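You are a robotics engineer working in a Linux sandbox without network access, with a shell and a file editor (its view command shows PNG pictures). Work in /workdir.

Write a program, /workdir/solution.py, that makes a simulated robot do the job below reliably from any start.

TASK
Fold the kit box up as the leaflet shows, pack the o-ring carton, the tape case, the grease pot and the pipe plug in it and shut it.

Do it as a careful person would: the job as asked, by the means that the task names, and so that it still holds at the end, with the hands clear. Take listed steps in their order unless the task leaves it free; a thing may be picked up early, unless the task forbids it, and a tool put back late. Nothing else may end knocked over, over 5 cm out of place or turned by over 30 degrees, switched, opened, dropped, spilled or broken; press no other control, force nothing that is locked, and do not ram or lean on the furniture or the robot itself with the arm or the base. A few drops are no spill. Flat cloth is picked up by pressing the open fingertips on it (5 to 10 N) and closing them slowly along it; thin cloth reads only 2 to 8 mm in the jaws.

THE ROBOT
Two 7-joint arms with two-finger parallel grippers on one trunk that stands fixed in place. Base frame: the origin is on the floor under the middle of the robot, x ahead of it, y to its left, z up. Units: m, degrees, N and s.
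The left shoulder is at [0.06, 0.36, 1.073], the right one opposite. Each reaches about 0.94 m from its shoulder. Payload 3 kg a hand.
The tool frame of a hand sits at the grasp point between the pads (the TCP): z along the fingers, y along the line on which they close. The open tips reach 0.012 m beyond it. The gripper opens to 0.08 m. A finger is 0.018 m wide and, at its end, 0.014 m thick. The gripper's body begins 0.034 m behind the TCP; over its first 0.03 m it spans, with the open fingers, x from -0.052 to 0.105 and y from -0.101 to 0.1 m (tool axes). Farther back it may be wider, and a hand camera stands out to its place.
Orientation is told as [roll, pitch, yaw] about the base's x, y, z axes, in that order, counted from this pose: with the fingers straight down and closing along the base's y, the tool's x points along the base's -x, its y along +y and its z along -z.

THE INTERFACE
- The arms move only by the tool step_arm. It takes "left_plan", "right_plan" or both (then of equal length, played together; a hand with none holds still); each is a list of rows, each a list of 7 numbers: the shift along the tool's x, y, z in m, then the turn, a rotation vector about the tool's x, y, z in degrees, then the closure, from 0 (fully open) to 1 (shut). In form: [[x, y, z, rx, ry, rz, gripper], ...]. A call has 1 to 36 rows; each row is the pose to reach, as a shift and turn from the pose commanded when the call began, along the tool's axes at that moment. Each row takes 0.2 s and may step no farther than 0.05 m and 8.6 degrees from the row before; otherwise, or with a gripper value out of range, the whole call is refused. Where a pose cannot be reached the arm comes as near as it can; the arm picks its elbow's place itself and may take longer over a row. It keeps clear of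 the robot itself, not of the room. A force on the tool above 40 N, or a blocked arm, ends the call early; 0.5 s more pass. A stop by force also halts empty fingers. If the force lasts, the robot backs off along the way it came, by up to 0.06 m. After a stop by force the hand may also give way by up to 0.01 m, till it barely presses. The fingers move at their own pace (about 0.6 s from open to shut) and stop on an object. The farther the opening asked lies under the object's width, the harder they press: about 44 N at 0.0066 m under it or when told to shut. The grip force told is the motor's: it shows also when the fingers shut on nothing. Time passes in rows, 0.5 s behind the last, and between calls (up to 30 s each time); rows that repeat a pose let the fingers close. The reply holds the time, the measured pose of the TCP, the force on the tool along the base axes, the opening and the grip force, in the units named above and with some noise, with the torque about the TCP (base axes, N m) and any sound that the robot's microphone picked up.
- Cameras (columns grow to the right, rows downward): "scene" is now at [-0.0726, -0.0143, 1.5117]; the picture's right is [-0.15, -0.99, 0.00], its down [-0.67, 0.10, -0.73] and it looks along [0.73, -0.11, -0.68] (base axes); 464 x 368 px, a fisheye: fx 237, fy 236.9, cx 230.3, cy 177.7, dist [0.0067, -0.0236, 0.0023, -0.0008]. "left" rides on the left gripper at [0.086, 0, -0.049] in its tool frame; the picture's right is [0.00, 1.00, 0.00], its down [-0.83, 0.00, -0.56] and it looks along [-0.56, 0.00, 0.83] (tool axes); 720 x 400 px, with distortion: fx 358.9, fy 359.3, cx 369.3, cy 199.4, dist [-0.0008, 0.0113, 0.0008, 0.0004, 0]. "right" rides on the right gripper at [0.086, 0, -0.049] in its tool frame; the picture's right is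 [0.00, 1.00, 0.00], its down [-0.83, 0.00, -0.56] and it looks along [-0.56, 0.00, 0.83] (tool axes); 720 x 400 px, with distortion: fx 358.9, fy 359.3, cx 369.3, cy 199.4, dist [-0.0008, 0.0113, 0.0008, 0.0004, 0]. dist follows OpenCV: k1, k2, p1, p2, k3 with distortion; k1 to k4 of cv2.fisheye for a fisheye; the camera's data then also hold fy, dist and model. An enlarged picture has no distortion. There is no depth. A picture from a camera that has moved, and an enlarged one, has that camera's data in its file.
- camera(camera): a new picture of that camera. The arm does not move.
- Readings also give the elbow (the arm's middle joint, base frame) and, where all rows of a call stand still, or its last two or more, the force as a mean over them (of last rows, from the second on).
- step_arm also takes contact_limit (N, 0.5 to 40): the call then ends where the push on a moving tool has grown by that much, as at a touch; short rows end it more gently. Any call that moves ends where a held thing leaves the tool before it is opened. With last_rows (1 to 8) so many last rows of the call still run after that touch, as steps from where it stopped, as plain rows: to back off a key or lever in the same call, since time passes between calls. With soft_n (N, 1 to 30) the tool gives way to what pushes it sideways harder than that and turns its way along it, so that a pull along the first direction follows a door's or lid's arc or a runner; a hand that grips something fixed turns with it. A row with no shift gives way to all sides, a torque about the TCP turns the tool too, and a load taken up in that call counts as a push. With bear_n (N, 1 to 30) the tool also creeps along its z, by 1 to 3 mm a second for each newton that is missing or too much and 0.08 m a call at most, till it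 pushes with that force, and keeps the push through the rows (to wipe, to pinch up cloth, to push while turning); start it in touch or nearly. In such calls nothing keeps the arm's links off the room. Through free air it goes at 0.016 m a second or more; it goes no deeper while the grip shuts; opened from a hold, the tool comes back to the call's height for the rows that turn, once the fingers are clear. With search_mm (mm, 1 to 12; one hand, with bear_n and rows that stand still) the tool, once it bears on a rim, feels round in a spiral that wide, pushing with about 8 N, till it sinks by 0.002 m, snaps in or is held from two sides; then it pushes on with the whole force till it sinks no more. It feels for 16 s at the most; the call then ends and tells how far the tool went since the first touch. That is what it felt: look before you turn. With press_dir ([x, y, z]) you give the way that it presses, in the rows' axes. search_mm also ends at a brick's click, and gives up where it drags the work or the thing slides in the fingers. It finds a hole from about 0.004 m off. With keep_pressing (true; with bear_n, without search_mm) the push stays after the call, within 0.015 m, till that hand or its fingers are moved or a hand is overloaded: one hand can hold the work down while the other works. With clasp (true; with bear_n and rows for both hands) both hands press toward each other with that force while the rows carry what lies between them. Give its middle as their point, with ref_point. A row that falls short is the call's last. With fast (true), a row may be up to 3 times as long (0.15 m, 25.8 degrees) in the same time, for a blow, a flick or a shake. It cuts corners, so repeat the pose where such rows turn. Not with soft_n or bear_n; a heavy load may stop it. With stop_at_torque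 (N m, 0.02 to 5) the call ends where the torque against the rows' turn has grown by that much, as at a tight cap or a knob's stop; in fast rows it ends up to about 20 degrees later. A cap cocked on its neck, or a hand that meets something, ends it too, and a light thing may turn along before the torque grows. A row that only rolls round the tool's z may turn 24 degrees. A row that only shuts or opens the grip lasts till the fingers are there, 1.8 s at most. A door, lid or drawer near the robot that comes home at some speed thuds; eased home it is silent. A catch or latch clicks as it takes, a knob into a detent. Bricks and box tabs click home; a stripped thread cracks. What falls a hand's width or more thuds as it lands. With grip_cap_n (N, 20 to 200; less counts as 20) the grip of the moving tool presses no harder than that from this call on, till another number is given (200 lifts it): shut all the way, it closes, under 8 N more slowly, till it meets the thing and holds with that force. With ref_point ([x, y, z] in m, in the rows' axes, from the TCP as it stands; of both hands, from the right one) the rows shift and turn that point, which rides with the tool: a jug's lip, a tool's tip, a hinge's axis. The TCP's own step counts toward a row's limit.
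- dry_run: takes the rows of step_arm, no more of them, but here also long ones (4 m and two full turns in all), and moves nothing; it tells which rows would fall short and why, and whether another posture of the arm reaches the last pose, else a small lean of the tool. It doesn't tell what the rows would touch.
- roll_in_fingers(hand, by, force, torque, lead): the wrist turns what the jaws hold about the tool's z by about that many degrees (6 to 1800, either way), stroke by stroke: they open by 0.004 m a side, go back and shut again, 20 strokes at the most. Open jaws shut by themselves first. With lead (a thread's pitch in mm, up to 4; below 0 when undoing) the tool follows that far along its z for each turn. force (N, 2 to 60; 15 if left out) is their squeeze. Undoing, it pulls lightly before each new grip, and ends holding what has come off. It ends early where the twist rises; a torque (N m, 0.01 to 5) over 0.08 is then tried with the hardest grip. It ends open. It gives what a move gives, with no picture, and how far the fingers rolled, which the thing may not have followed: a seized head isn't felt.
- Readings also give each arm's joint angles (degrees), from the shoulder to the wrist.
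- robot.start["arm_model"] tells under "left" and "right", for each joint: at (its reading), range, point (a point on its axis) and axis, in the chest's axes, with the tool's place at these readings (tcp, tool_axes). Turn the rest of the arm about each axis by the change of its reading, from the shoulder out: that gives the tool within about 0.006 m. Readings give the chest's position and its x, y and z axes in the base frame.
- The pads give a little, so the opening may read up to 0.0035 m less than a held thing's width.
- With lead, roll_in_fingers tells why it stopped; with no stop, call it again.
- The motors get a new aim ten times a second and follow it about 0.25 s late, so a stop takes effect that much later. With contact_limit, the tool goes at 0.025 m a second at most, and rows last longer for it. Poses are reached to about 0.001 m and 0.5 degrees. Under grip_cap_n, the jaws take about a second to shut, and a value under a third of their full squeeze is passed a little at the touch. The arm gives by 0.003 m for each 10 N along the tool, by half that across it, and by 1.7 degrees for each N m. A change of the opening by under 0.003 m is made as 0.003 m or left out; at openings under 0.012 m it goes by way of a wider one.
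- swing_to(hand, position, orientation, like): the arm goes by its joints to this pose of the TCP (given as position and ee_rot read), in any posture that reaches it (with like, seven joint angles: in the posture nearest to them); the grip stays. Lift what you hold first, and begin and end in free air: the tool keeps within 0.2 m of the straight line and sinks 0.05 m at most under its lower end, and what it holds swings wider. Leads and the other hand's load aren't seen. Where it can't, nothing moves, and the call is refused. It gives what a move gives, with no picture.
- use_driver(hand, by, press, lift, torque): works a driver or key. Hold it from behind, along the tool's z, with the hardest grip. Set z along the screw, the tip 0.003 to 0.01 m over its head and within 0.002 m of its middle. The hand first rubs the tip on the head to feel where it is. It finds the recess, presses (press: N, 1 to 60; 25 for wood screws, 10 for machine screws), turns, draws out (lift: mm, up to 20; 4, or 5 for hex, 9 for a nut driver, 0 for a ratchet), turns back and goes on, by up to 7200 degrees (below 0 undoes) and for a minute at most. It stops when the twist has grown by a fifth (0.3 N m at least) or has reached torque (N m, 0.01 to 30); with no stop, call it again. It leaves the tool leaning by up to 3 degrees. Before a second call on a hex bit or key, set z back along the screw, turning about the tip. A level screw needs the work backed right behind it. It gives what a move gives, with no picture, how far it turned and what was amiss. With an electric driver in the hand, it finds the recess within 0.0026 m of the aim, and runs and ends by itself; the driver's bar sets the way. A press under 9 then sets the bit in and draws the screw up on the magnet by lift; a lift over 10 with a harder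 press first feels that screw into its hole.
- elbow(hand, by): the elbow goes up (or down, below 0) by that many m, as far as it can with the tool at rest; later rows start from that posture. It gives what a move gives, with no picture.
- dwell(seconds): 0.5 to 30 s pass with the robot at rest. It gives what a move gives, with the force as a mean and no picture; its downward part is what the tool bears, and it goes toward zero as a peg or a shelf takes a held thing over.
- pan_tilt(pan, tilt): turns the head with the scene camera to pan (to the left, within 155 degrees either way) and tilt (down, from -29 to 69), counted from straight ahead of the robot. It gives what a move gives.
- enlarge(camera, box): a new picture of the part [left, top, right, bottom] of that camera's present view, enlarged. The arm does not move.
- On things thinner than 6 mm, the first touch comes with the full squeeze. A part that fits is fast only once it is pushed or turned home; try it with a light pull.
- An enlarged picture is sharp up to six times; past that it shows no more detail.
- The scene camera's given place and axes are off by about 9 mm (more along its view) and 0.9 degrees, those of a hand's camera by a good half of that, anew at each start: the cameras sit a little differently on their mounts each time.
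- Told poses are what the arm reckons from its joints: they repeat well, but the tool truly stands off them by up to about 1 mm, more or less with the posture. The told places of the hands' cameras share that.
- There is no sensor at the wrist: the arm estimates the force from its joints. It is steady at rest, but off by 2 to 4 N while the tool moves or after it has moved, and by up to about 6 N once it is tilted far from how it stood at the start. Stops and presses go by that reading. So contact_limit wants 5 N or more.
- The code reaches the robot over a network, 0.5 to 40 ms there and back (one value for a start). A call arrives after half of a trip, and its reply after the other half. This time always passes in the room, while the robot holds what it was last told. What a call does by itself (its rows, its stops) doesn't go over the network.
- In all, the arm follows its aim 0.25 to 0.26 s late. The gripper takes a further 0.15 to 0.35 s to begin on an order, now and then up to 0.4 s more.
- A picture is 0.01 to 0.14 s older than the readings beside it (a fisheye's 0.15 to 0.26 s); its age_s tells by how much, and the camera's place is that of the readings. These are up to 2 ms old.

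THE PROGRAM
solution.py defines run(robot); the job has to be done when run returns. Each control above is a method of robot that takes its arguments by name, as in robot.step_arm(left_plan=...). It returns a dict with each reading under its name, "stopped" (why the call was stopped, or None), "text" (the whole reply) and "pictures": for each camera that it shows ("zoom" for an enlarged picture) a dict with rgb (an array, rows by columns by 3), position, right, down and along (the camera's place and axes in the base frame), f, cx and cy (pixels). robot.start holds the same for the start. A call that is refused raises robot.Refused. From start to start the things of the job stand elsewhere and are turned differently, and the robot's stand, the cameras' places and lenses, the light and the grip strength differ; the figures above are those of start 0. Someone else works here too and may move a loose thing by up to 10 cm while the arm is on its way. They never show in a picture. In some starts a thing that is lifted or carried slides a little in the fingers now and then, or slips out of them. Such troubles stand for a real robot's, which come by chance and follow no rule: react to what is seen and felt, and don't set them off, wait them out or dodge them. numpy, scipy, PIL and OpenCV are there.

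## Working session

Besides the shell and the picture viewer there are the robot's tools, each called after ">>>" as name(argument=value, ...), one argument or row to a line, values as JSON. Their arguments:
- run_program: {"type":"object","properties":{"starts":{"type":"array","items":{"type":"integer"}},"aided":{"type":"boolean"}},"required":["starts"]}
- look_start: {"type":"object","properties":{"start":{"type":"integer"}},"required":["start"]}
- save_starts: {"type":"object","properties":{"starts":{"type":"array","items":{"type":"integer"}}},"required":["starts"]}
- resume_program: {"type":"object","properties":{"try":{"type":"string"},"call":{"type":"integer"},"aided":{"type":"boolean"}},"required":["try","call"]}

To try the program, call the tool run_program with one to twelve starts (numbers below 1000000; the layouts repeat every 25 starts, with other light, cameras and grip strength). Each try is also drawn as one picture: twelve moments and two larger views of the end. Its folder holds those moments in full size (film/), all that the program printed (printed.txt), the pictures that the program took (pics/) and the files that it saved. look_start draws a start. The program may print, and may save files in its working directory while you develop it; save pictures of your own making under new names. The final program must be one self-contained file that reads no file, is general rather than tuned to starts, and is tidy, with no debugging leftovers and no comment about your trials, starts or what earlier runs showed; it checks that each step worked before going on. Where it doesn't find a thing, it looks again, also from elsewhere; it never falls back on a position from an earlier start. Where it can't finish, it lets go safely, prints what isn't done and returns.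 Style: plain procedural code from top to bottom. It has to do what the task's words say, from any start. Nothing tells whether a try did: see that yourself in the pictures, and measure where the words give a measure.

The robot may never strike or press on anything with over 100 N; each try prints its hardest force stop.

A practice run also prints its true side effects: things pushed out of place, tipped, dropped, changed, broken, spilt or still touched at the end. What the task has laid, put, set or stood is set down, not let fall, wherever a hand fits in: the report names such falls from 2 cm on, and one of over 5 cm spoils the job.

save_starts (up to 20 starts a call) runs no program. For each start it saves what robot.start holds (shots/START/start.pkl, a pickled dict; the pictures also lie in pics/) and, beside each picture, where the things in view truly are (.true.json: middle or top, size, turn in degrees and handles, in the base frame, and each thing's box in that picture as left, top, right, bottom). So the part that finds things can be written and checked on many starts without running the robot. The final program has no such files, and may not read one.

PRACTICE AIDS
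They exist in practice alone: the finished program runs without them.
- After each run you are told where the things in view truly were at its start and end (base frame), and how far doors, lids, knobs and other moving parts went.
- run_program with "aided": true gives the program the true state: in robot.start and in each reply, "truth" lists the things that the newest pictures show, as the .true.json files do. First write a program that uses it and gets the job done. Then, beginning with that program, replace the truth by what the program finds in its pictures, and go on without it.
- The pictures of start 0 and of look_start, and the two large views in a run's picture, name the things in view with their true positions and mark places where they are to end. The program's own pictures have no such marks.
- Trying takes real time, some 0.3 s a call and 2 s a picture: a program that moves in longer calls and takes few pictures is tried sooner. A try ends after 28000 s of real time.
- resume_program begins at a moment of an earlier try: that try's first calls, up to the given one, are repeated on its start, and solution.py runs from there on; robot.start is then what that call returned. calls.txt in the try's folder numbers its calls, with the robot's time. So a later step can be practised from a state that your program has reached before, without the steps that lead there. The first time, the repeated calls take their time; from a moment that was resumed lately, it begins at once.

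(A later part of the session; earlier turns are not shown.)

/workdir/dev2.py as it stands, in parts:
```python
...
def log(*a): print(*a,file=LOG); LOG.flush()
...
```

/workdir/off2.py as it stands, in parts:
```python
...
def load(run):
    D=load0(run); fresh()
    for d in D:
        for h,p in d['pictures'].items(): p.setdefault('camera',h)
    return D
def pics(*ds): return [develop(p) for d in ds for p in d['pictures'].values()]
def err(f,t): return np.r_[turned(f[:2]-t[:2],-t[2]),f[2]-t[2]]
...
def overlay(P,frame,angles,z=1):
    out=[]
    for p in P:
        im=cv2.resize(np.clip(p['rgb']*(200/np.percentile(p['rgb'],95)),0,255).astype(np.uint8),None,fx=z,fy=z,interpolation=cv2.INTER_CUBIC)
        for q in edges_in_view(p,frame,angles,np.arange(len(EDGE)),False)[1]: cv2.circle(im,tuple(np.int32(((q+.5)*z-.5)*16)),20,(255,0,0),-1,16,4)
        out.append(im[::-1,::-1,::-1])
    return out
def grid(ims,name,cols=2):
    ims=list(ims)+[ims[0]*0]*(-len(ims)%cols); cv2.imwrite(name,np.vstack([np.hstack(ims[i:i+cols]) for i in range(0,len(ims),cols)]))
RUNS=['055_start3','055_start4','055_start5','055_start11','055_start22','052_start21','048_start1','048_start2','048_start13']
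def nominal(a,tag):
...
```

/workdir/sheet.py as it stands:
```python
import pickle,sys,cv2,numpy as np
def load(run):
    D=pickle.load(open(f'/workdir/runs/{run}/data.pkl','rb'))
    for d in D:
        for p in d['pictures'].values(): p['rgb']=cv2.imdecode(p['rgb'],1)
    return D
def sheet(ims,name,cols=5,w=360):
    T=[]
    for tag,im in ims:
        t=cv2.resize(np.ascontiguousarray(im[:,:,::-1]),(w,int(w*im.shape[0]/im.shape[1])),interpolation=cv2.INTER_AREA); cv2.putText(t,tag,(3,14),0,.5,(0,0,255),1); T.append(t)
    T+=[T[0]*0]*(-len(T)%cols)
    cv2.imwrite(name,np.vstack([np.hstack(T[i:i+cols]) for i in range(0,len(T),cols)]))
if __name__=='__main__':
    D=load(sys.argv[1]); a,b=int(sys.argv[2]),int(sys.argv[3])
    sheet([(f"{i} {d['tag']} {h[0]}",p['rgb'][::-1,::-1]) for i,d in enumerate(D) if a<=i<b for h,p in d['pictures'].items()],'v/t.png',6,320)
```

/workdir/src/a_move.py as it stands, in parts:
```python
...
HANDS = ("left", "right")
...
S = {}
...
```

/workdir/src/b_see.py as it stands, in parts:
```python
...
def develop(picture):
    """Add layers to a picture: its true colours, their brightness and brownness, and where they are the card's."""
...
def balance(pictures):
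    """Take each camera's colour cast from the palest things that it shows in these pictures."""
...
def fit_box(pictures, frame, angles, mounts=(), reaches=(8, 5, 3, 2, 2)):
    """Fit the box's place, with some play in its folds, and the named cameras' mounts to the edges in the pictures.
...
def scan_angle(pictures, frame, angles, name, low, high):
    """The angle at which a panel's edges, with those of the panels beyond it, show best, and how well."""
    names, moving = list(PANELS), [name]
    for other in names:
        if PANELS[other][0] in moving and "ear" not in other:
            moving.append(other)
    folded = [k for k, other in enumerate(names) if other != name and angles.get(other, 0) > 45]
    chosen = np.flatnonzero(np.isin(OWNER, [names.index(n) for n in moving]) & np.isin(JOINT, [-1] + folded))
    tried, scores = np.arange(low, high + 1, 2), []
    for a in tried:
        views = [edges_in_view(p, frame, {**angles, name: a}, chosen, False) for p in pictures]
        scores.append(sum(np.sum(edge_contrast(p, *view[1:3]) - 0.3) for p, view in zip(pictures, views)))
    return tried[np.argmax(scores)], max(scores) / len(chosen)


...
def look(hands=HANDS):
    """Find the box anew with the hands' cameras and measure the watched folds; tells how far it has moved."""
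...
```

```bash
cd /workdir; cp -r src keep/src_056
cat > lg.sh <<'E'
#!/bin/bash
# lg.sh run [grep-pattern]
for d in runs/$1*; do echo "== $d"; sed -E 's/ q\[[^]]*\]//g' $d/log.txt | grep -E "${2:-.}" | cut -c1-${3:-170}; done
E
chmod +x lg.sh; ./lg.sh 056_start11
```

```text
== runs/056_start11
== 0 @0 find the blank
== 1 @3 measure its place
#4 t=5 L[-200 0.1 200] F[-0 0 1] g80.0 R[80 -1.0 199] F[2 -0 -1] g80.0 |  box[20.1 -11.9 -2.0]
#7 t=8 L[-200 0.1 100] F[-1 -1 1] g80.0 R[41 -0.1 99] F[0 -1 -0] g80.0 |  box[20.1 -11.9 -2.0]
   corner [268 138 -45] 120 sup [8.5 8.9 7.8 8.0] err [0.3 -0.1 -0.4]
== 2 @9 slide it into reach
#10 t=16 L[-236 48 100] F[-0 -1 -0] g80.0 R[-26.1 -71 99] F[1 1 0] g80.0 |  box[-46 -32 -19.6]
   look@12 moved [0.3 9.2 4.2] sup 0.80 err [-0.1 -0.5 -0.1] home 31
#13 t=21 L[-204 9.2 100] F[-0 -1 0] g80.0 R[35 -22.8 99] F[1 0 -2] g80.0 |  box[-3.6 -9.8 -3.9]
   look@15 moved [-0.2 3.8 1.7] sup 0.81 err [-0.3 0.2 -0.5] home 11
== 3 @15 fold up the right side wall
#16 t=24 L[-25.8 100 85] F[-1 1 1] g80.0 R[26.4 -42 84] F[2 -0 -1] g60.0 |  box[0.3 0.1 0.5]
   look@18 moved [0.7 0.1 -0.1] sup 0.65 RS=0(1.4) RFE=-2(1.2) RBE=0(0.6) err [0.3 -0.3 -0.6] home 11
#19 t=28 R[26.5 -42 4.7] F[-0 -5 16] g60.0 |  box[-0.4 -0.0 0.6]
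#20 t=36 L[-26.0 71 39] F[-1 6 2] g80.0 R[26.8 -42 4.6] F[-1 -7 23] g60.0 | RS=60 box[-0.4 -0.0 0.6]
#21 t=43 L[-25.7 71 27.1] F[-1 3 4] g0.0 R[27.0 -41 4.6] F[0 -5 22] g60.0 | RS=131 box[-0.4 -0.0 0.6]
#22 t=50 L[-26.4 115 85] F[-1 -0 3] g0.0 R[26.6 -43 85] F[1 1 -2] g60.0 | RBE=-28 RFE=-31 RS=86 box[-0.4 -0.0 0.6]
   look@24 moved [0.4 0.3 0.2] sup 0.59 RS=82(1.2) RFE=-34(0.4) RBE=-28(0.6) err [0.8 -0.2 -0.4] home 12
== 4 @24 fold up the left side wall
#25 t=56 L[-37 78 85] F[-2 -0 0] g60.2 R[46 -133 85] F[1 0 0] g80.0 |  box[-0.8 -0.4 0.4]
#26 t=57 L[-25.6 40 86] F[-0 -1 1] g60.2 R[33 -100 84] F[3 -1 -1] g80.0 |  box[-0.8 -0.4 0.4]
   look@28 moved [-0.1 -0.7 -0.0] sup 0.72 LS=0(1.1) LFE=2(0.9) LBE=0(1.3) err [0.3 -0.7 -0.5] home 11
#29 t=60 L[-25.4 40 5.7] F[-8 -3 17] g60.1 |  box[0.0 -0.4 0.5]
#30 t=68 L[-23.9 43 5.6] F[-3 1 20] g60.2 R[32 -71 37] F[1 -8 4] g80.0 | LS=54 box[1.6 3.8 0.5]
#31 t=76 L[-23.8 43 5.6] F[-2 0 20] g60.2 R[33 -70 26.8] F[1 -2 4] g0.0 | LS=132 box[1.6 3.8 0.5]
#32 t=83 L[-26.1 40 85] F[-2 -1 0] g60.2 R[33 -116 85] F[0 -1 -2] g0.0 | LBE=-29 LFE=-26 LS=85 box[0.9 3.1 0.5]
   look@34 moved [1.9 3.9 0.5] sup 0.82 LS=88(1.3) LFE=-28(1.4) LBE=-30(1.0) err [1.3 -0.2 0.1] home 16
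== 5 @34 fold in the ears
#35 t=87 L[-235 0.3 86] F[-1 -0 -0] g80.0 R[95 -103 85] F[1 -0 0] g36.0 |  box[-1.1 -0.8 -0.1]
   look@37 moved [-0.7 -0.9 0.1] sup 0.82 LS=100(0.1) RS=60(0.0) LFE=-28(0.6) RFE=88(0.1) RBE=-30(0.2) LBE=-30(0.3) err [0.2 -0.3 0.1] home 15
#38 t=96 L[-234 0.0 2.9] F[-6 -2 24] g80.0 R[96 -25.0 27.2] F[1 2 -1] g36.0 | LFE=86 LS=75 box[-0.4 0.1 -0.1]
#39 t=105 L[-234 -0.1 2.9] F[-5 -2 23] g80.0 R[-17.7 71 73] F[2 0 -1] g36.0 | RFE=86 RS=80 box[-0.4 0.1 -0.1]
#40 t=114 L[-234 0.0 2.9] F[-5 -2 23] g80.0 R[-95 -103 8.9] F[1 0 -1] g36.0 | RBE=86 RS=77 box[-0.4 0.1 -0.1]
#41 t=122 L[-234 0.1 2.9] F[-5 -2 23] g80.0 R[20.2 -68 30] F[2 0 -1] g36.1 | LBE=85 LS=92 box[0.4 0.8 0.9]
#42 t=125 L[-235 -0.9 85] F[-1 -1 1] g80.0 R[71 -0.7 120] F[2 -1 -1] g79.5 | LS=86 box[-0.4 0.1 0.9]
   look@45 moved [-0.3 0.7 0.1] sup 0.86 LS=84(0.6) RS=76(0.3) LFE=86(0.4) RFE=86(0.6) RBE=84(0.8) LBE=86(0.8) err [0.5 0.4 -0.8] home 16
== 6 @45 roll the front wall over them
#46 t=131 L[-35 90 85] F[-1 -0 0] g44.0 R[204 -46 85] F[1 0 -0] g0.0 |  box[-0.1 -0.6 0.8]
   look@48 moved [0.9 0.9 -0.0] sup 0.68 FW=0(0.5) err [1.8 0.5 -0.8] home 17
#49 t=135 L[-39 87 31] F[0 -2 -0] g2.7 R[204 -46 14.0] F[0 1 -1] g0.0 | BW=7 RS=90 box[-1.6 0.6 0.8]
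#50 t=139 L[-35 86 25.1] F[-1 -2 1] g2.7 R[94 -46 93] F[3 0 -1] g0.0 | BW=-0 FW=83 IW=5 LFE=89 RFE=89 WT=6 box[-1.7 -0.8 -0.2]
   look@52 moved [-6.1 1.4 0.3] sup 0.49 FW=86(0.2) err [-1.8 4.6 0.6] home 19
#53 t=144 R[71 -45 8.8] F[-1 1 2] g36.3 | FW=90 IW=60 LFE=91 LS=90 WT=98 box[-0.2 0.5 0.8]
#54 t=150 L[-150 70 100] F[-1 0 1] g80.0 R[73 -45 10.1] F[1 0 -1] g9.1 | IW=110 WT=70 box[-0.9 1.3 -0.2]
#55 t=153 R[73 -44 5.8] F[-3 -6 25] g9.3 | IW=98 WT=82 box[-0.8 2.7 -0.2]
   ! heard: click, click
#56 t=157 R[74 -44 4.9] F[-2 -6 20] g14.2 | IW=89 WT=90 box[-0.8 2.7 -0.2]
#57 t=164 R[73 -46 86] F[3 -0 -3] g36.5 |  box[-1.0 3.3 -0.1]
   look@58 moved [0.7 4.4 -0.1] sup 0.75 FW=90(0.1) err [2.0 -0.4 -0.0] home 5
== 7 @58 fold up the lid's right wing
#59 t=167 L[-230 88 85] F[-0 0 2] g80.0 R[-175 -50 85] F[2 -1 0] g50.5 |  box[-1.7 -1.1 0.0]
   look@61 moved [-2.3 -1.9 -0.4] sup 0.79 RW=0(1.4) err [-1.0 -0.1 -0.4] home 5
#62 t=170 R[-174 -50 4.5] F[3 -5 16] g50.5 |  box[0.6 0.8 0.4]
#63 t=178 L[-230 62 32] F[-0 6 3] g80.0 R[-174 -50 4.4] F[2 -8 23] g50.5 | RW=58 box[-0.1 1.5 1.4]
#64 t=186 L[-229 71 20.4] F[-2 3 4] g0.0 R[-175 -50 4.4] F[2 -7 22] g50.5 | RW=133 box[-0.1 1.5 1.4]
#65 t=192 L[-230 112 85] F[-0 -1 1] g0.0 R[-174 -50 85] F[2 -0 1] g50.5 | RW=93 box[-0.1 1.5 0.4]
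   look@67 moved [-0.5 1.1 0.5] sup 0.79 RW=40(0.8) err [-0.6 -0.0 0.1] home 4
TROUBLE 67 the right wing does not stand
#68 t=195 L[-229 113 101] F[-1 -0 -1] g14.0 R[-174 -50 99] F[2 -0 0] g64.5 |  box[0.4 0.5 -0.1]
#69 t=200 L[-200 0.0 210] F[-1 -0 1] g79.6 R[71 -0.7 211] F[2 1 0] g80.0 |  box[0.4 0.5 -0.1]
   look@72 moved [0.8 0.4 0.0] sup 0.82 RW=94(1.2) err [0.2 -0.3 0.1] home 4
#73 t=205 L[-230 88 85] F[-1 -1 2] g79.6 R[-175 -50 85] F[3 -1 -1] g50.0 |  box[-0.4 0.0 -0.1]
   look@75 moved [-0.8 -1.2 -0.1] sup 0.72 RW=94(1.0) err [-1.1 -0.6 0.0] home 4
== 8 @75 fold up the lid's left wing
#76 t=209 L[-228 45 85] F[-1 -0 2] g39.6 R[-183 -88 85] F[0 0 0] g80.0 |  box[0.4 1.2 -0.0]
   look@78 moved [0.2 -1.0 0.2] sup 0.83 LW=0(1.3) err [-1.7 -1.5 0.2] home 3
#79 t=212 L[-228 45 5.6] F[-8 -2 22] g39.4 |  box[0.8 1.5 -0.2]
#80 t=220 L[-227 47 5.6] F[-5 3 18] g39.4 R[-182 -63 31] F[1 -10 5] g80.0 | LW=53 box[1.6 5.0 0.8]
#81 t=227 L[-227 47 5.6] F[-5 3 19] g39.4 R[-183 -71 20.5] F[1 -5 2] g0.0 | LW=132 box[1.6 5.0 0.8]
#82 t=234 L[-229 45 85] F[-2 0 0] g39.6 R[-183 -112 85] F[1 -1 -0] g0.0 | LW=94 box[1.6 5.0 0.8]
   look@84 moved [1.2 3.9 0.2] sup 0.67 LW=96(1.3) err [-1.1 -0.5 -0.6] home 6
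== 9 @84 fold up the lid's flap
#85 t=236 L[-273 40 85] F[-1 -0 1] g79.6 R[-148 -55 85] F[2 0 -1] g79.8 |  box[0.4 1.1 0.6]
   look@87 moved [-0.5 1.6 0.1] sup 0.55 flap=0(0.9) err [-0.3 1.0 -0.5] home 8
#88 t=240 R[-147 -54 3.9] F[0 -5 14] g79.8 |  box[0.9 -0.4 0.5]
#89 t=247 L[-247 40 31] F[-10 1 3] g80.0 R[-145 -52 3.8] F[7 -5 25] g79.8 | flap=52 box[5.1 -1.9 -0.5]
#90 t=248 L[-247 40 31] F[-10 1 3] g80.0 R[-145 -52 3.8] F[7 -5 25] g79.8 |  box[5.1 -1.9 -0.5]
   look@91 moved [3.8 -5.3 -1.2] sup 0.59 flap=50(0.3) err [-3.4 -1.5 -0.7] home 6
   look@91 moved [3.7 -5.4 -1.2] sup 0.60 flap=50(0.3) err [-3.4 -1.5 -0.7] home 6
#92 t=254 L[-241 39 85] F[0 -1 1] g79.6 R[-150 -52 86] F[1 0 -1] g79.8 | flap=77 box[-0.1 3.4 0.7]
   look@94 moved [-0.7 4.0 0.3] sup 0.56 flap=78(0.8) err [0.0 0.9 -0.4] home 8
== 10 @94 fold up the back wall
#95 t=258 L[-275 40 87] F[-1 -1 2] g43.6 R[45 -86 85] F[-2 1 -2] g36.2 |  box[0.6 -0.6 0.4]
   look@97 moved [0.1 -1.4 0.5] sup 0.59 BW=0(0.6) lid=0(0.6) err [-0.9 -0.2 0.1] home 5
#98 t=263 L[-268 39 22.3] F[1 -3 2] g2.7 R[44 -86 26.1] F[-1 3 -1] g2.7 | flap=85 box[1.9 0.8 -0.1]
#99 t=268 L[-139 39 211] F[-3 -1 3] g2.7 R[-13.6 -87 26.6] F[2 1 -1] g2.7 | flap=33 LBE=89 lid=12 box[-57 0.2 -0.1]
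#100 t=276 L[-240 -110 43] F[-2 0 2] g79.8 R[46 -87 26.2] F[2 -0 -2] g2.7 | BW=34 flap=68 LBE=85 lid=0 box[3.4 -0.6 -0.1]
#101 t=284 L[-201 -110 80] F[-0 -1 1] g79.8 R[46 -87 26.1] F[0 -0 -1] g2.7 | BW=42 lid=9 box[3.4 -0.6 -0.1]
#102 t=288 L[-223 -110 80] F[-2 -1 2] g79.8 R[71 -1.2 119] F[0 -0 -1] g79.6 |  box[3.4 -0.6 -0.1]
   look@104 moved [3.0 0.8 -0.1] sup 0.60 BW=44(0.1) lid=32(0.0) err [0.7 1.2 0.0] home 7
== 11 @104 pack the o-ring carton
#105 t=291 R[206 11.9 189] F[4 -2 0] g79.6 | BW=39 box[0.4 -1.4 -0.0]
   thing@106 o-ring carton 0.00 
   thing@106 tape case 0.96 [338 -25.4] 0 err [0.9 -1.5] z14 tilt0
   thing@106 grease pot 0.97 [252 65] 0 err [0.5 -0.9] z15 tilt0
   thing@106 pipe plug 0.97 [255 -29.1] 0 err [-0.1 -0.8] z15 tilt0
#107 t=292 R[273 76 189] F[3 -1 -1] g79.6 |  box[0.4 -1.4 -0.0]
   thing@108 o-ring carton 0.96 [336 68] 48 err [0.2 -0.8] z15 tilt0
   thing@108 tape case 0.96 [337 -25.7] 0 err [0.2 -1.2] z14 tilt0
   thing@108 grease pot 0.98 [252 65] 0 err [0.4 -0.7] z15 tilt0
   thing@108 pipe plug 0.93 [255 -28.9] 0 err [-0.3 -0.3] z15 tilt0
   grip [910 -255 13.4 204 -21.9 -9.8 80] (38, 56) lean 24 stretch 701 hind 0
#109 t=294 R[328 48 86] F[3 -1 0] g79.6 |  box[0.4 -1.4 -0.0]
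   thing@110 o-ring carton 0.98 [336 68] 48 err [0.1 -1.0] z15 tilt0
   grip [910 -255 13.4 204 -21.9 -9.8 80] (38, 56) lean 24 stretch 701 hind 0
#111 t=296 R[334 64 38] F[3 1 3] g79.6 |  box[0.4 -1.4 -0.0]
#112 t=297 R[337 70 13.5] F[2 -2 3] g79.6 |  box[0.4 -1.4 -0.0]
#113 t=302 R[337 71 13.3] F[3 -1 1] g36.9 |  box[0.4 -1.4 -0.0]
#114 t=306 R[32 27.3 32] F[1 -0 0] g36.9 |  box[0.4 -1.4 -0.0]
#115 t=309 R[24.5 27.6 14.4] F[2 -2 6] g36.9 |  box[-0.3 -0.7 -0.0]
#116 t=312 R[23.3 26.6 90] F[2 1 -1] g45.8 |  box[-0.3 -0.7 -0.0]
#117 t=313 R[20.0 0.1 150] F[1 1 -0] g79.8 |  box[-0.3 -0.7 -0.0]
   thing@118 o-ring carton 0.95 [21.7 27.8] 134 err [-0.2 -0.4] z14 tilt0
== 12 @118 pack the tape case
   grip [842 -323 11.0 175 -0.0 0.0 74] (52, 52) lean 0 stretch 700 hind 0
#119 t=316 R[337 -26.2 85] F[0 0 -1] g73.8 |  box[-0.3 -0.7 -0.0]
   thing@120 tape case 0.98 [337 -25.6] 0 err [-1.1 -0.8] z14 tilt0
   grip [842 -323 11.0 175 -0.0 0.0 74] (52, 52) lean 0 stretch 699 hind 0
#121 t=317 R[337 -25.8 35] F[0 -0 -0] g73.8 |  box[-0.3 -0.7 -0.0]
#122 t=318 R[337 -25.9 11.3] F[1 -1 2] g73.8 |  box[-0.3 -0.7 -0.0]
#123 t=322 R[337 -25.9 10.8] F[1 -0 -0] g51.2 |  box[-0.3 -0.7 -0.0]
#124 t=326 R[-27.5 -27.3 19.6] F[0 1 -1] g51.2 |  box[-0.3 -0.7 -0.0]
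#125 t=328 R[-27.0 -27.8 9.8] F[1 -1 2] g51.2 |  box[-0.3 -0.7 -0.0]
#126 t=330 R[-27.0 -28.3 90] F[2 -2 -2] g60.2 |  box[-0.3 -0.7 -0.0]
#127 t=332 R[19.9 0.1 150] F[3 1 1] g80.0 |  box[-0.3 -0.7 -0.0]
   thing@128 tape case 0.93 [-27.8 -27.4] 0 err [-1.3 0.5] z13 tilt0
== 13 @128 pack the grease pot
   grip [846 -199 11.5 184 -5.0 -0.3 58] (36, 36) lean 5 stretch 701 hind 0
#129 t=334 R[249 61 85] F[0 1 -1] g58.0 |  box[-0.3 -0.7 -0.0]
   thing@130 grease pot 0.98 [252 64] 0 err [0.3 -0.9] z15 tilt0
   grip [846 -199 11.5 184 -5.0 -0.3 58] (36, 36) lean 5 stretch 701 hind 0
#131 t=335 R[251 64 37] F[2 -0 1] g58.0 |  box[-0.3 -0.7 -0.0]
#132 t=336 R[252 65 11.4] F[1 -1 -1] g58.0 |  box[-0.3 -0.7 -0.0]
#133 t=340 R[252 65 11.4] F[1 -1 -1] g35.2 |  box[-0.3 -0.7 -0.0]
#134 t=344 R[-36 38 21.5] F[1 -1 -2] g35.2 |  box[-0.3 -0.7 -0.0]
#135 t=345 R[-37 37 11.0] F[1 0 4] g35.2 |  box[-0.3 -0.7 -0.0]
#136 t=348 R[-37 37 90] F[1 0 -2] g44.2 |  box[-0.3 0.7 -0.0]
#137 t=349 R[19.7 0.6 150] F[0 -1 -1] g80.0 |  box[-0.3 0.7 -0.0]
   thing@138 grease pot 0.90 [-37 40] 0 err [1.2 -0.3] z14 tilt0
== 14 @138 pack the pipe plug
   grip [782 -267 11.0 179 -0.0 0.0 54] (32, 32) lean 0 stretch 645 hind 0
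#139 t=351 R[256 -29.2 85] F[3 2 -2] g54.0 |  box[-0.3 0.7 -0.0]
   thing@140 pipe plug 0.96 [255 -29.5] 0 err [-0.4 -1.0] z15 tilt0
   grip [782 -268 11.0 179 -0.0 0.0 54] (32, 32) lean 0 stretch 644 hind 0
#141 t=352 R[256 -29.4 35] F[2 0 -1] g54.0 |  box[-0.3 0.7 -0.0]
#142 t=354 R[255 -29.1 10.3] F[1 -2 -1] g54.0 |  box[-0.3 0.7 -0.0]
#143 t=357 R[256 -29.1 10.5] F[2 -2 -1] g31.4 |  box[-0.3 0.7 -0.0]
#144 t=361 R[34 -38 19.6] F[1 -1 0] g31.4 |  box[-0.3 0.7 -0.0]
#145 t=362 R[34 -38 9.6] F[1 -0 3] g31.4 |  box[-0.3 0.7 -0.0]
#146 t=365 R[34 -39 89] F[2 -1 -3] g40.3 |  box[0.4 0.0 -0.0]
#147 t=366 R[20.5 0.0 150] F[-1 0 1] g80.0 |  box[0.4 0.0 -0.0]
   thing@148 pipe plug 0.94 [33 -39] 0 err [-1.4 0.2] z14 tilt0
== 15 @148 shut the lid
#149 t=367 R[71 0.4 120] F[3 -0 -1] g80.0 |  box[0.4 0.0 -0.0]
   look@150 moved [-1.0 0.8 -0.1] sup 0.84 err [-0.4 1.5 -0.1] home 8
#151 t=374 L[-5.6 -110 78] F[-3 0 1] g79.8 R[88 -110 38] F[1 2 -2] g80.0 | BW=90 IW=90 LBE=90 lid=69 WT=89 box[0.6 -1.5 1.1]
#152 t=380 L[-1.7 -110 65] F[-3 -2 3] g79.8 R[77 10.3 57] F[3 1 -1] g80.0 | flap=98 lid=80 box[-0.1 -2.2 1.1]
#153 t=387 L[0.3 -110 50] F[-5 -3 16] g79.6 R[112 9.7 65] F[0 1 -0] g80.0 | flap=88 lid=92 box[0.6 -1.5 1.1]
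#154 t=391 L[-170 -0.1 130] F[-2 -1 0] g79.8 R[131 0.0 100] F[1 -0 -1] g80.0 | BW=87 RBE=89 box[0.6 -1.5 1.1]
   look@156 moved [0.7 -1.5 1.0] sup 0.73 BW=88(0.3) lid=92(0.2) err [0.0 -0.1 -0.0] home 8
real 949
```

View /workdir/runs/056_start0/film.png

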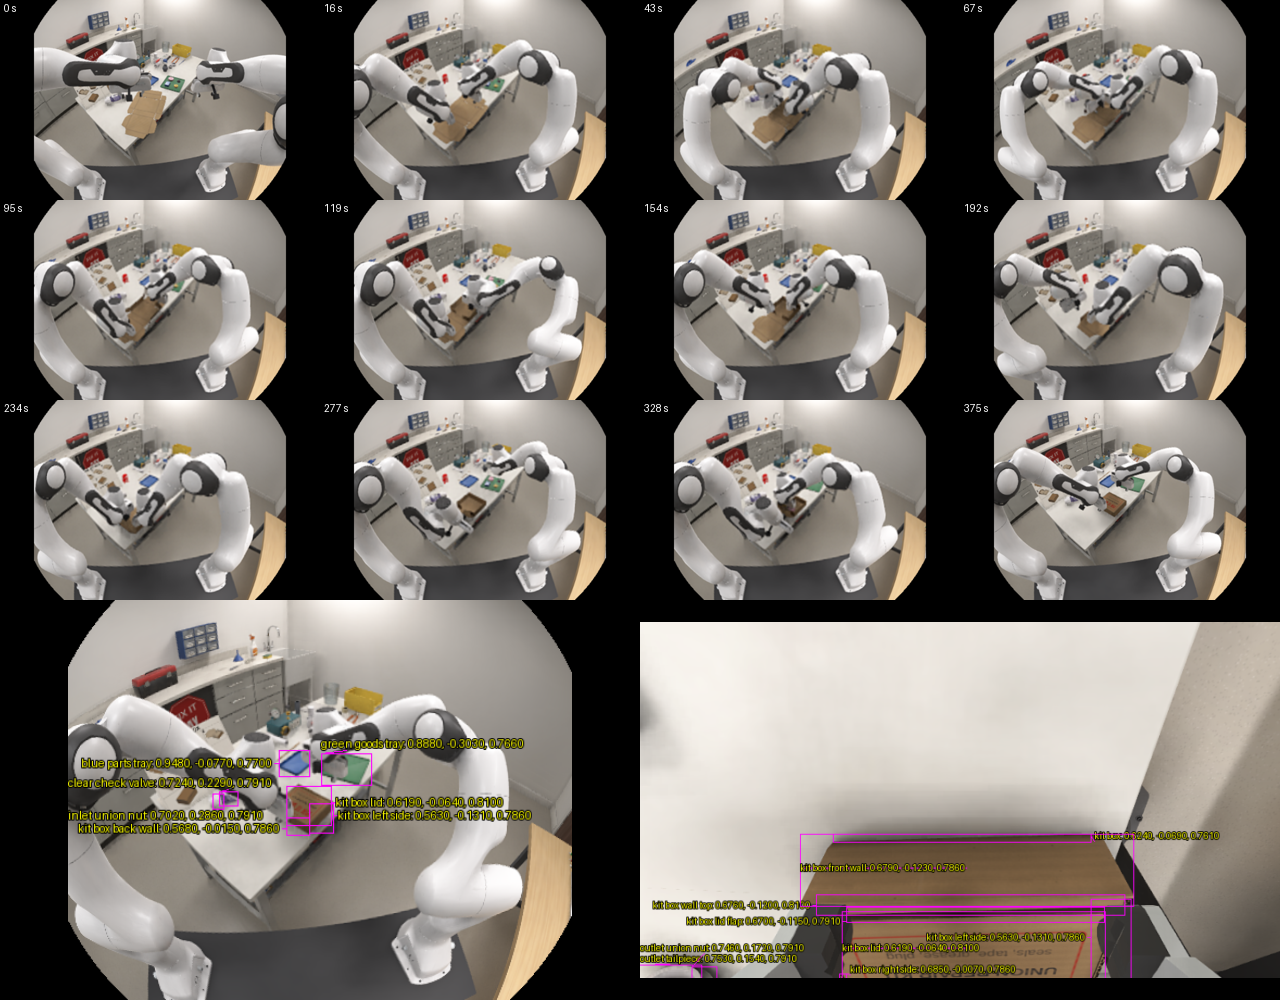

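```bash
cd /workdir && for s in 0 17 22; do ./lg.sh 056_start$s 'TROUBLE|STOP|!|look|corner|real' | sed -E 's/moved \[[^]]*\] //; s/^ +//; s/ home.*//' | tr '\n' ';' ; echo; done; ./lg.sh 056_start0 '.' | sed -n '/== 12/,/== 13/p'
```

```text
== runs/056_start0;corner [271 139 -45] 86 sup [9.0 8.9 7.1 5.9] err [0.2 -0.6 -0.1];look@12 sup 0.69 err [-0.8 -0.0 -0.6];look@15 sup 0.63 err [-0.4 -0.0 -0.6];look@18 sup 0.61 RS=0(1.3) RFE=-2(1.2) RBE=-2(0.6) err [-0.1 1.3 -0.5];look@24 sup 0.75 RS=84(1.2) RFE=-30(0.5) RBE=-28(0.5) err [0.5 1.3 -0.3];look@28 sup 0.65 LS=0(1.3) LFE=0(1.0) LBE=-2(1.3) err [-1.0 -1.0 -0.3];look@34 sup 0.81 LS=86(1.1) LFE=-24(1.3) LBE=-28(1.0) err [0.0 -0.0 0.1];look@37 sup 0.69 LS=100(0.1) RS=60(0.0) LFE=-26(0.6) RFE=90(0.1) RBE=-32(0.1) LBE=-28(0.2) err [-0.1 -0.5 0.1];look@45 sup 0.75 LS=86(0.6) RS=78(0.3) LFE=86(0.5) RFE=86(0.6) RBE=86(0.9) LBE=84(0.8) err [-0.3 -0.5 0.1];look@48 sup 0.63 FW=0(0.5) err [1.6 -0.2 0.2];look@52 sup 0.35 FW=90(0.1) err [1.3 1.9 1.3];! heard: click, click;look@59 sup 0.72 FW=90(0.1) err [2.3 0.3 0.1];look@62 sup 0.76 RW=0(1.4) err [-1.0 0.5 -0.6];look@68 sup 0.76 RW=98(0.9) err [-1.5 0.1 -0.3];look@71 sup 0.81 LW=0(1.3) err [-1.2 -0.2 0.0];look@77 sup 0.78 LW=96(1.2) err [-0.5 1.3 0.3];look@80 sup 0.53 flap=4(1.2) err [0.8 1.5 0.5];look@84 sup 0.59 flap=46(0.4) err [-2.0 -0.2 -0.6];look@87 sup 0.53 flap=76(1.0) err [-0.3 1.1 -0.4];look@90 sup 0.56 BW=0(0.5) lid=0(0.5) err [-1.2 -0.3 -0.5];look@97 sup 0.61 BW=42(0.1) lid=22(0.1) err [0.9 0.7 -0.4];STOP stopped in row 8 (right hand): the force on the tool changed by as much as was asked; the commanded pose now lies on the row's line, as far along as the tool go;STOP stopped in row 11 (right hand): the force on the tool changed by as much as was asked; the commanded pose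 now lies on the row's line, as far along as the tool g;look@141 sup 0.80 err [-0.5 -0.4 0.2];look@147 sup 0.79 BW=88(0.3) lid=92(0.2) err [-0.3 -0.3 -0.6];look@147 sup 0.79 BW=88(0.3) lid=92(0.2) err [-0.3 -0.3 -0.6];real 930;
== runs/056_start17;corner [269 138 -45] 178 sup [9.1 9.0 7.4 8.5] err [0.6 -0.3 -0.2];look@12 sup 0.86 err [0.0 -0.1 0.0];look@15 sup 0.80 err [-0.8 0.7 0.5];look@18 sup 0.72 RS=0(1.4) RFE=0(1.4) RBE=-2(0.9) err [-0.0 0.8 0.5];look@24 sup 0.80 RS=84(1.1) RFE=-32(0.5) RBE=-28(1.0) err [-0.3 -0.2 -0.3];look@28 sup 0.76 LS=2(1.2) LFE=0(1.0) LBE=-2(1.4) err [-0.1 -0.5 -0.2];look@34 sup 0.81 LS=86(1.1) LFE=-26(1.4) LBE=-30(1.0) err [0.4 -0.3 0.2];look@37 sup 0.75 LS=88(0.1) RS=60(0.0) LFE=-28(0.6) RFE=90(0.1) RBE=-36(-0.0) LBE=-28(0.1) err [-0.4 0.4 0.1];look@45 sup 0.89 LS=88(0.6) RS=74(0.6) LFE=88(0.6) RFE=86(0.6) RBE=84(0.8) LBE=84(0.7) err [0.1 -0.0 0.1];look@48 sup 0.79 FW=0(0.7) err [0.9 -1.5 -0.1];look@52 sup 0.38 FW=92(0.1) err [3.4 -1.7 0.3];! heard: click, click;look@58 sup 0.70 FW=90(0.1) err [1.0 -0.2 0.9];look@61 sup 0.84 RW=0(1.4) err [-0.6 1.2 0.5];look@61 sup 0.84 RW=0(1.4) err [-0.6 1.2 0.5];look@67 sup 0.72 RW=96(1.0) err [-0.5 0.6 -0.2];look@70 sup 0.89 LW=0(1.3) err [0.8 0.7 -0.0];look@76 sup 0.85 LW=94(1.3) err [0.7 0.9 0.4];look@79 sup 0.68 flap=0(1.3) err [1.1 0.4 0.4];look@83 sup 0.57 flap=48(0.3) err [-0.1 -1.0 0.1];look@83 sup 0.57 flap=46(0.3) err [0.1 -1.0 0.1];look@86 sup 0.60 flap=78(1.0) err [0.8 0.1 0.7];look@89 sup 0.64 BW=0(0.6) lid=0(0.6) err [-0.8 0.1 0.5];look@96 sup 0.66 BW=42(0.1) lid=6(0.1) err [-1.0 1.4 -0.1];look@140 sup 0.87 err [-1.0 1.4 -0.3];look@146 sup 0.82 BW=88(0.3) lid=92(0.2) err [-0.8 0.2 0.4];real 928;
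== runs/056_start22;corner [199 0.0 -45] 127 sup [9.2 9.0 7.1 7.3] err [0.9 0.6 -0.1];look@12 sup 0.73 err [0.1 0.1 -0.3];look@15 sup 0.65 RS=0(1.3) RFE=0(1.1) RBE=-2(0.7) err [0.5 0.4 -0.2];look@21 sup 0.60 RS=82(1.2) RFE=-32(0.2) RBE=-28(0.7) err [0.1 0.7 0.1];look@25 sup 0.75 LS=0(1.3) LFE=-2(1.0) LBE=-2(1.4) err [0.2 0.2 -0.1];look@31 sup 0.79 LS=84(1.2) LFE=-26(1.3) LBE=-30(1.1) err [1.0 0.5 -0.3];look@34 sup 0.76 LS=80(0.0) RS=86(0.1) LFE=-26(0.7) RFE=88(0.1) RBE=-26(0.2) LBE=6(0.2) err [0.1 0.7 -0.5];look@42 sup 0.81 LS=86(0.4) RS=80(0.3) LFE=86(0.5) RFE=88(0.6) RBE=78(0.6) LBE=84(0.9) err [0.1 0.1 0.4];look@45 sup 0.73 FW=0(0.6) err [1.2 0.8 0.4];look@45 sup 0.73 FW=0(0.6) err [1.2 0.8 0.4];look@49 sup 0.40 FW=90(0.1) err [2.3 1.2 -0.1];! heard: click, click;look@55 sup 0.73 FW=90(0.1) err [1.3 -0.6 0.4];look@58 sup 0.78 RW=0(1.2) err [0.5 0.5 0.2];look@64 sup 0.70 RW=96(0.9) err [1.2 0.7 0.6];look@67 sup 0.76 LW=2(1.4) err [1.4 1.4 0.8];look@73 sup 0.84 LW=98(1.3) err [0.5 0.9 0.0];look@76 sup 0.64 flap=2(1.3) err [1.1 0.6 0.0];look@80 sup 0.58 flap=50(0.3) err [-0.4 -0.7 -0.5];look@83 sup 0.70 flap=80(1.0) err [0.5 1.2 0.1];look@86 sup 0.54 BW=0(0.5) lid=0(0.5) err [-0.6 1.3 -0.4];look@93 sup 0.62 BW=44(0.1) lid=22(0.1) err [-0.1 1.9 -0.3];STOP stopped in row 5 (right hand): the force on the tool changed by as much as was asked; the commanded pose now lies on the row's line, as far along as the tool go;look@137 sup 0.77 err [-0.1 1.4 -0.4];look@143 sup 0.71 BW=88(0.3) lid=92(0.2) err [-0.4 1.0 0.1];look@143 sup 0.71 BW=88(0.3) lid=92(0.2) err [-0.4 1.0 0.1];real 919;
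== 12 @109 pack the tape case
   grip [956 -296 15.2 184 -44 -3.1 74] (52, 52) lean 44 stretch 710 hind 0
#110 t=298 R[370 44 83] F[1 -1 0] g73.6 |  box[0.6 -0.4 0.4]
   thing@111 tape case 0.98 [394 74] 0 err [1.0 -0.7] z14 tilt0
   grip [956 -295 15.2 184 -44 -3.2 74] (52, 52) lean 44 stretch 709 hind 0
#112 t=299 R[389 67 37] F[1 -1 2] g73.6 |  box[0.6 -0.4 0.4]
#113 t=301 R[397 77 13.0] F[3 -1 2] g73.6 |  box[0.6 -0.4 0.4]
#114 t=305 R[397 77 12.9] F[2 -2 2] g51.2 |  box[0.6 -0.4 0.4]
#115 t=308 R[-7.9 -29.0 36] F[1 -2 0] g51.2 |  box[0.6 -0.4 0.4]
#116 t=311 R[-18.2 -27.7 23.4] F[1 -1 2] g51.2 |  box[2.7 0.3 -0.6]
   STOP stopped in row 11 (right hand): the force on the tool changed by as much as was asked; the commanded pose now lies on the row's line, as far along as the tool g
#117 t=314 R[-16.8 -28.3 88] F[2 0 1] g60.0 | BW=40 box[3.4 -0.4 0.4]
#118 t=314 R[21.7 0.7 148] F[1 -1 -2] g80.0 |  box[3.4 -0.4 0.4]
   thing@119 tape case 0.90 [-31 -29.2] 0 err [-0.6 0.3] z13 tilt0
== 13 @119 pack the grease pot
```

```bash
cd /workdir && cat >> off2.py <<'E'
def recs(run):
    R={}
    for d in pickle.load(open(f'/workdir/runs/{run}/data.pkl','rb')):
        d['picture']['rgb']=cv2.imdecode(d['picture']['rgb'],1); R[d['n']]=d
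    return R
def moment(R,*ns):
    S.update(pickle.loads(pickle.dumps(R[ns[-1]]['state']))); return [develop(R[n]['picture']) for n in ns]
def tangles(R,n): return {k:t['now'] for k,t in R[n]['truth'].items() if 'now' in t}
def tframe(R,n): k=R[n]['truth']['kit box']; return np.array([k['centre'][0]*1000,k['centre'][1]*1000,k['yaw']-90])
E
cat > t.py <<'E'
from off2 import *
R=recs('056_start11'); P=moment(R,66,67); f=fit_box(P,S['frame'],S['angles'])[0]
for Q in(P[:1],P[1:]): print([f"{a}:{scan_angle(Q,f,S['angles'],'right wing',a,a)[1]:.1f}" for a in [0,10,20,30,36,40,44,50,60,70,80,86,90,92,94,96,98,100,104,110]])
grid(overlay(P,f,{**S['angles'],'right wing':40})+overlay(P,f,S['angles']),'v/t.png')
E
python3 t.py
```

```text
['0:-0.3', '10:-0.3', '20:-0.3', '30:-0.3', '36:-0.1', '40:0.2', '44:0.0', '50:-0.1', '60:-0.2', '70:-0.2', '80:-0.2', '86:-0.1', '90:0.2', '92:0.3', '94:0.3', '96:0.3', '98:0.3', '100:0.3', '104:0.3', '110:0.0']
['0:-0.1', '10:-0.1', '20:0.0', '30:0.1', '36:0.3', '40:0.6', '44:0.6', '50:0.6', '60:0.4', '70:0.1', '80:0.5', '86:0.5', '90:0.5', '92:0.5', '94:0.5', '96:0.5', '98:0.4', '100:0.2', '104:0.0', '110:-0.0']
```

View /workdir/v/t.png

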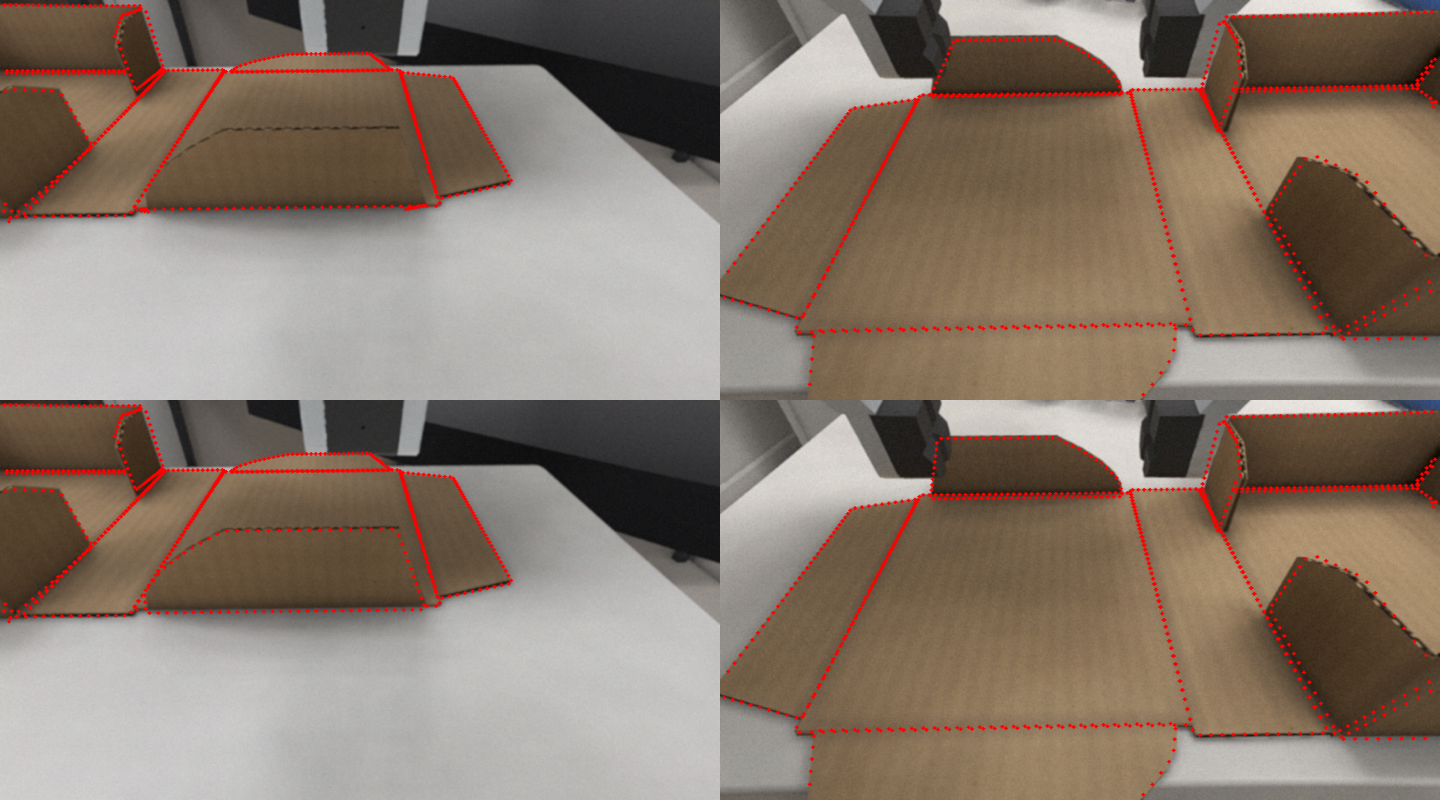

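```bash
cd /workdir && python3 - <<'E'
s=open('src/b_see.py').read()
s=s.replace('''    """The angle at which a panel's edges, with those of the panels beyond it, show best, and how well."""''','''    """The angle at which a panel's edges, with those of the panels beyond it, show best, and how well.
    Where two angles look much alike, the one near the expected angle is taken."""''')
s=s.replace('''    return tried[np.argmax(scores)], max(scores) / len(chosen)
''','''    best = np.argmax(scores * np.where(abs(tried - angles.get(name, 0)) < 16, 1.25, 1))
    return tried[best], scores[best] / len(chosen)
''')
open('src/b_see.py','w').write(s)
E
cat > t.py <<'E'
from off2 import *
import off2
rng=np.random.default_rng(0)
for r in RUNS[:5]:
    D=load(r); P=balance(pics(*D[:2])); t=D[1]['frame']; f,q=fit_box(P,t+(3,3,1),{},HANDS,(14,10,6,4,3,2,2))
    for d in D[2:]:
        if not d['tag'].startswith('carry') and d['tag']!='packed': continue
        off2.photo=lambda h:develop(d['pictures'][h]); s=f"{r[4:]} {d['tag'][:10]:10}"
        for off in((0,0,0),(40,-50,8),(-70,30,-10)):
            S['angles']=nominal(d['ang'],d['tag']); S['frame']=d['frame']+off
            log=[]; j0=off2.judge
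            def j(*x): o=j0(*x); log.append(round(float(o[1]),2)); return o
            off2.judge=j
            try: m=look(['right'])
            except Trouble as e: m=-1
            off2.judge=j0
            s+=f" | {err(S['frame'],d['frame'])} {log}"
        print(s)
E
python3 t.py
```

```text
start3 carry tape | [-0.5 -0.4 -0.2] [0.59, 0.29] | [63.3 -9.8  8. ] [0.03, 0.17] | [-71.9 -25.2 -10. ] [0.04, 0.27]
start3 carry o-ri | [-0.4 -0.2 -0.2] [0.7] | [-0.4 -0.3 -0.2] [0.08, 0.7] | [-0.4 -0.2 -0.2] [0.0, 0.71]
start3 carry grea | [-0.9  0.2 -0.2] [0.72] | [-0.9  0.1 -0.2] [0.01, 0.72] | [-0.9  0.1 -0.2] [0.05, 0.72]
start3 carry pipe | [-0.1  0.3 -0.1] [0.6, 0.04] | [63.3 -9.8  8. ] [0.06, 0.19] | [-71.9 -25.2 -10. ] [0.03, 0.06]
start3 packed     | [-0.5 -0.4 -0.1] [0.89] | [-0.5 -0.4 -0.1] [0.1, 0.89] | [-0.5 -0.4 -0.1] [0.06, 0.89]
start4 carry tape | [-1.  -0.8 -0.1] [0.58, 0.34] | [-21.1   1.   -0.3] [0.06, 0.39] | [-71.2 -27.  -10. ] [0.03, 0.02]
start4 carry o-ri | [-1.3 -0.3 -0.3] [0.69] | [-1.3 -0.2 -0.2] [0.11, 0.68] | [-1.3 -0.3 -0.2] [0.0, 0.68]
start4 carry grea | [-0.6 -0.8 -0.2] [0.72] | [-0.6 -0.9 -0.2] [0.07, 0.72] | [-0.6 -0.8 -0.2] [0.03, 0.72]
start4 carry pipe | [ 0.1 -0.6 -0.2] [0.6, 0.02] | [63.5 -8.3  8. ] [0.09, 0.19] | [-71.2 -27.  -10. ] [0.01, 0.05]
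start4 packed     | [-0.8 -0.8 -0. ] [0.87] | [-0.8 -0.8 -0. ] [0.1, 0.86] | [-0.8 -0.8 -0. ] [0.02, 0.87]
start5 carry tape | [0.6 0.6 0.4] [0.6, 0.37] | [63.3 -9.8  8. ] [0.02, 0.01] | [-18.5   0.3  -0.1] [0.03, 0.37]
start5 carry o-ri | [-0.7 -0.2  0.1] [0.74] | [-0.7 -0.2  0.2] [0.07, 0.73] | [-0.7 -0.2  0.2] [0.0, 0.72]
start5 carry grea | [-0.8  0.   0.2] [0.77] | [-0.8 -0.   0.2] [0.03, 0.77] | [-0.8  0.   0.2] [0.02, 0.77]
start5 carry pipe | [-0.  -0.4 -0.1] [0.51, 0.08] | [63.3 -9.8  8. ] [0.03, 0.05] | [-71.9 -25.2 -10. ] [0.02, 0.03]
start5 packed     | [-0.8 -0.7  0.1] [0.83] | [-0.8 -0.8  0.1] [0.06, 0.83] | [-0.8 -0.7  0.1] [0.03, 0.83]
start11 carry tape | [-0.9 -0.5 -0.3] [0.59, 0.03] | [63.3 -9.5  8. ] [0.04, 0.31] | [-71.7 -25.6 -10. ] [0.03, 0.32]
start22 carry tape | [-0.3  0.3 -0.1] [0.55, 0.36] | [63.6 -7.7  8. ] [0.05, 0.3] | [-71.  -27.6 -10. ] [0.04, 0.3]
start22 carry o-ri | [-0.6  0.1 -0.1] [0.7] | [-0.6  0.1 -0.1] [0.09, 0.7] | [-0.6  0.2 -0.1] [0.0, 0.7]
start22 carry grea | [-0.4  0.2 -0.1] [0.69] | [-0.4  0.2 -0.1] [0.07, 0.69] | [-0.4  0.2 -0.1] [0.02, 0.69]
start22 carry pipe | [-0.2  0.3 -0.1] [0.62, 0.03] | [63.6 -7.7  8. ] [0.11, 0.21] | [-71.  -27.6 -10. ] [0.03, 0.03]
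start22 packed     | [-0.7  0.1 -0.1] [0.78] | [-0.7  0.1 -0.1] [0.11, 0.79] | [-0.7  0.1 -0.1] [0.01, 0.78]
```

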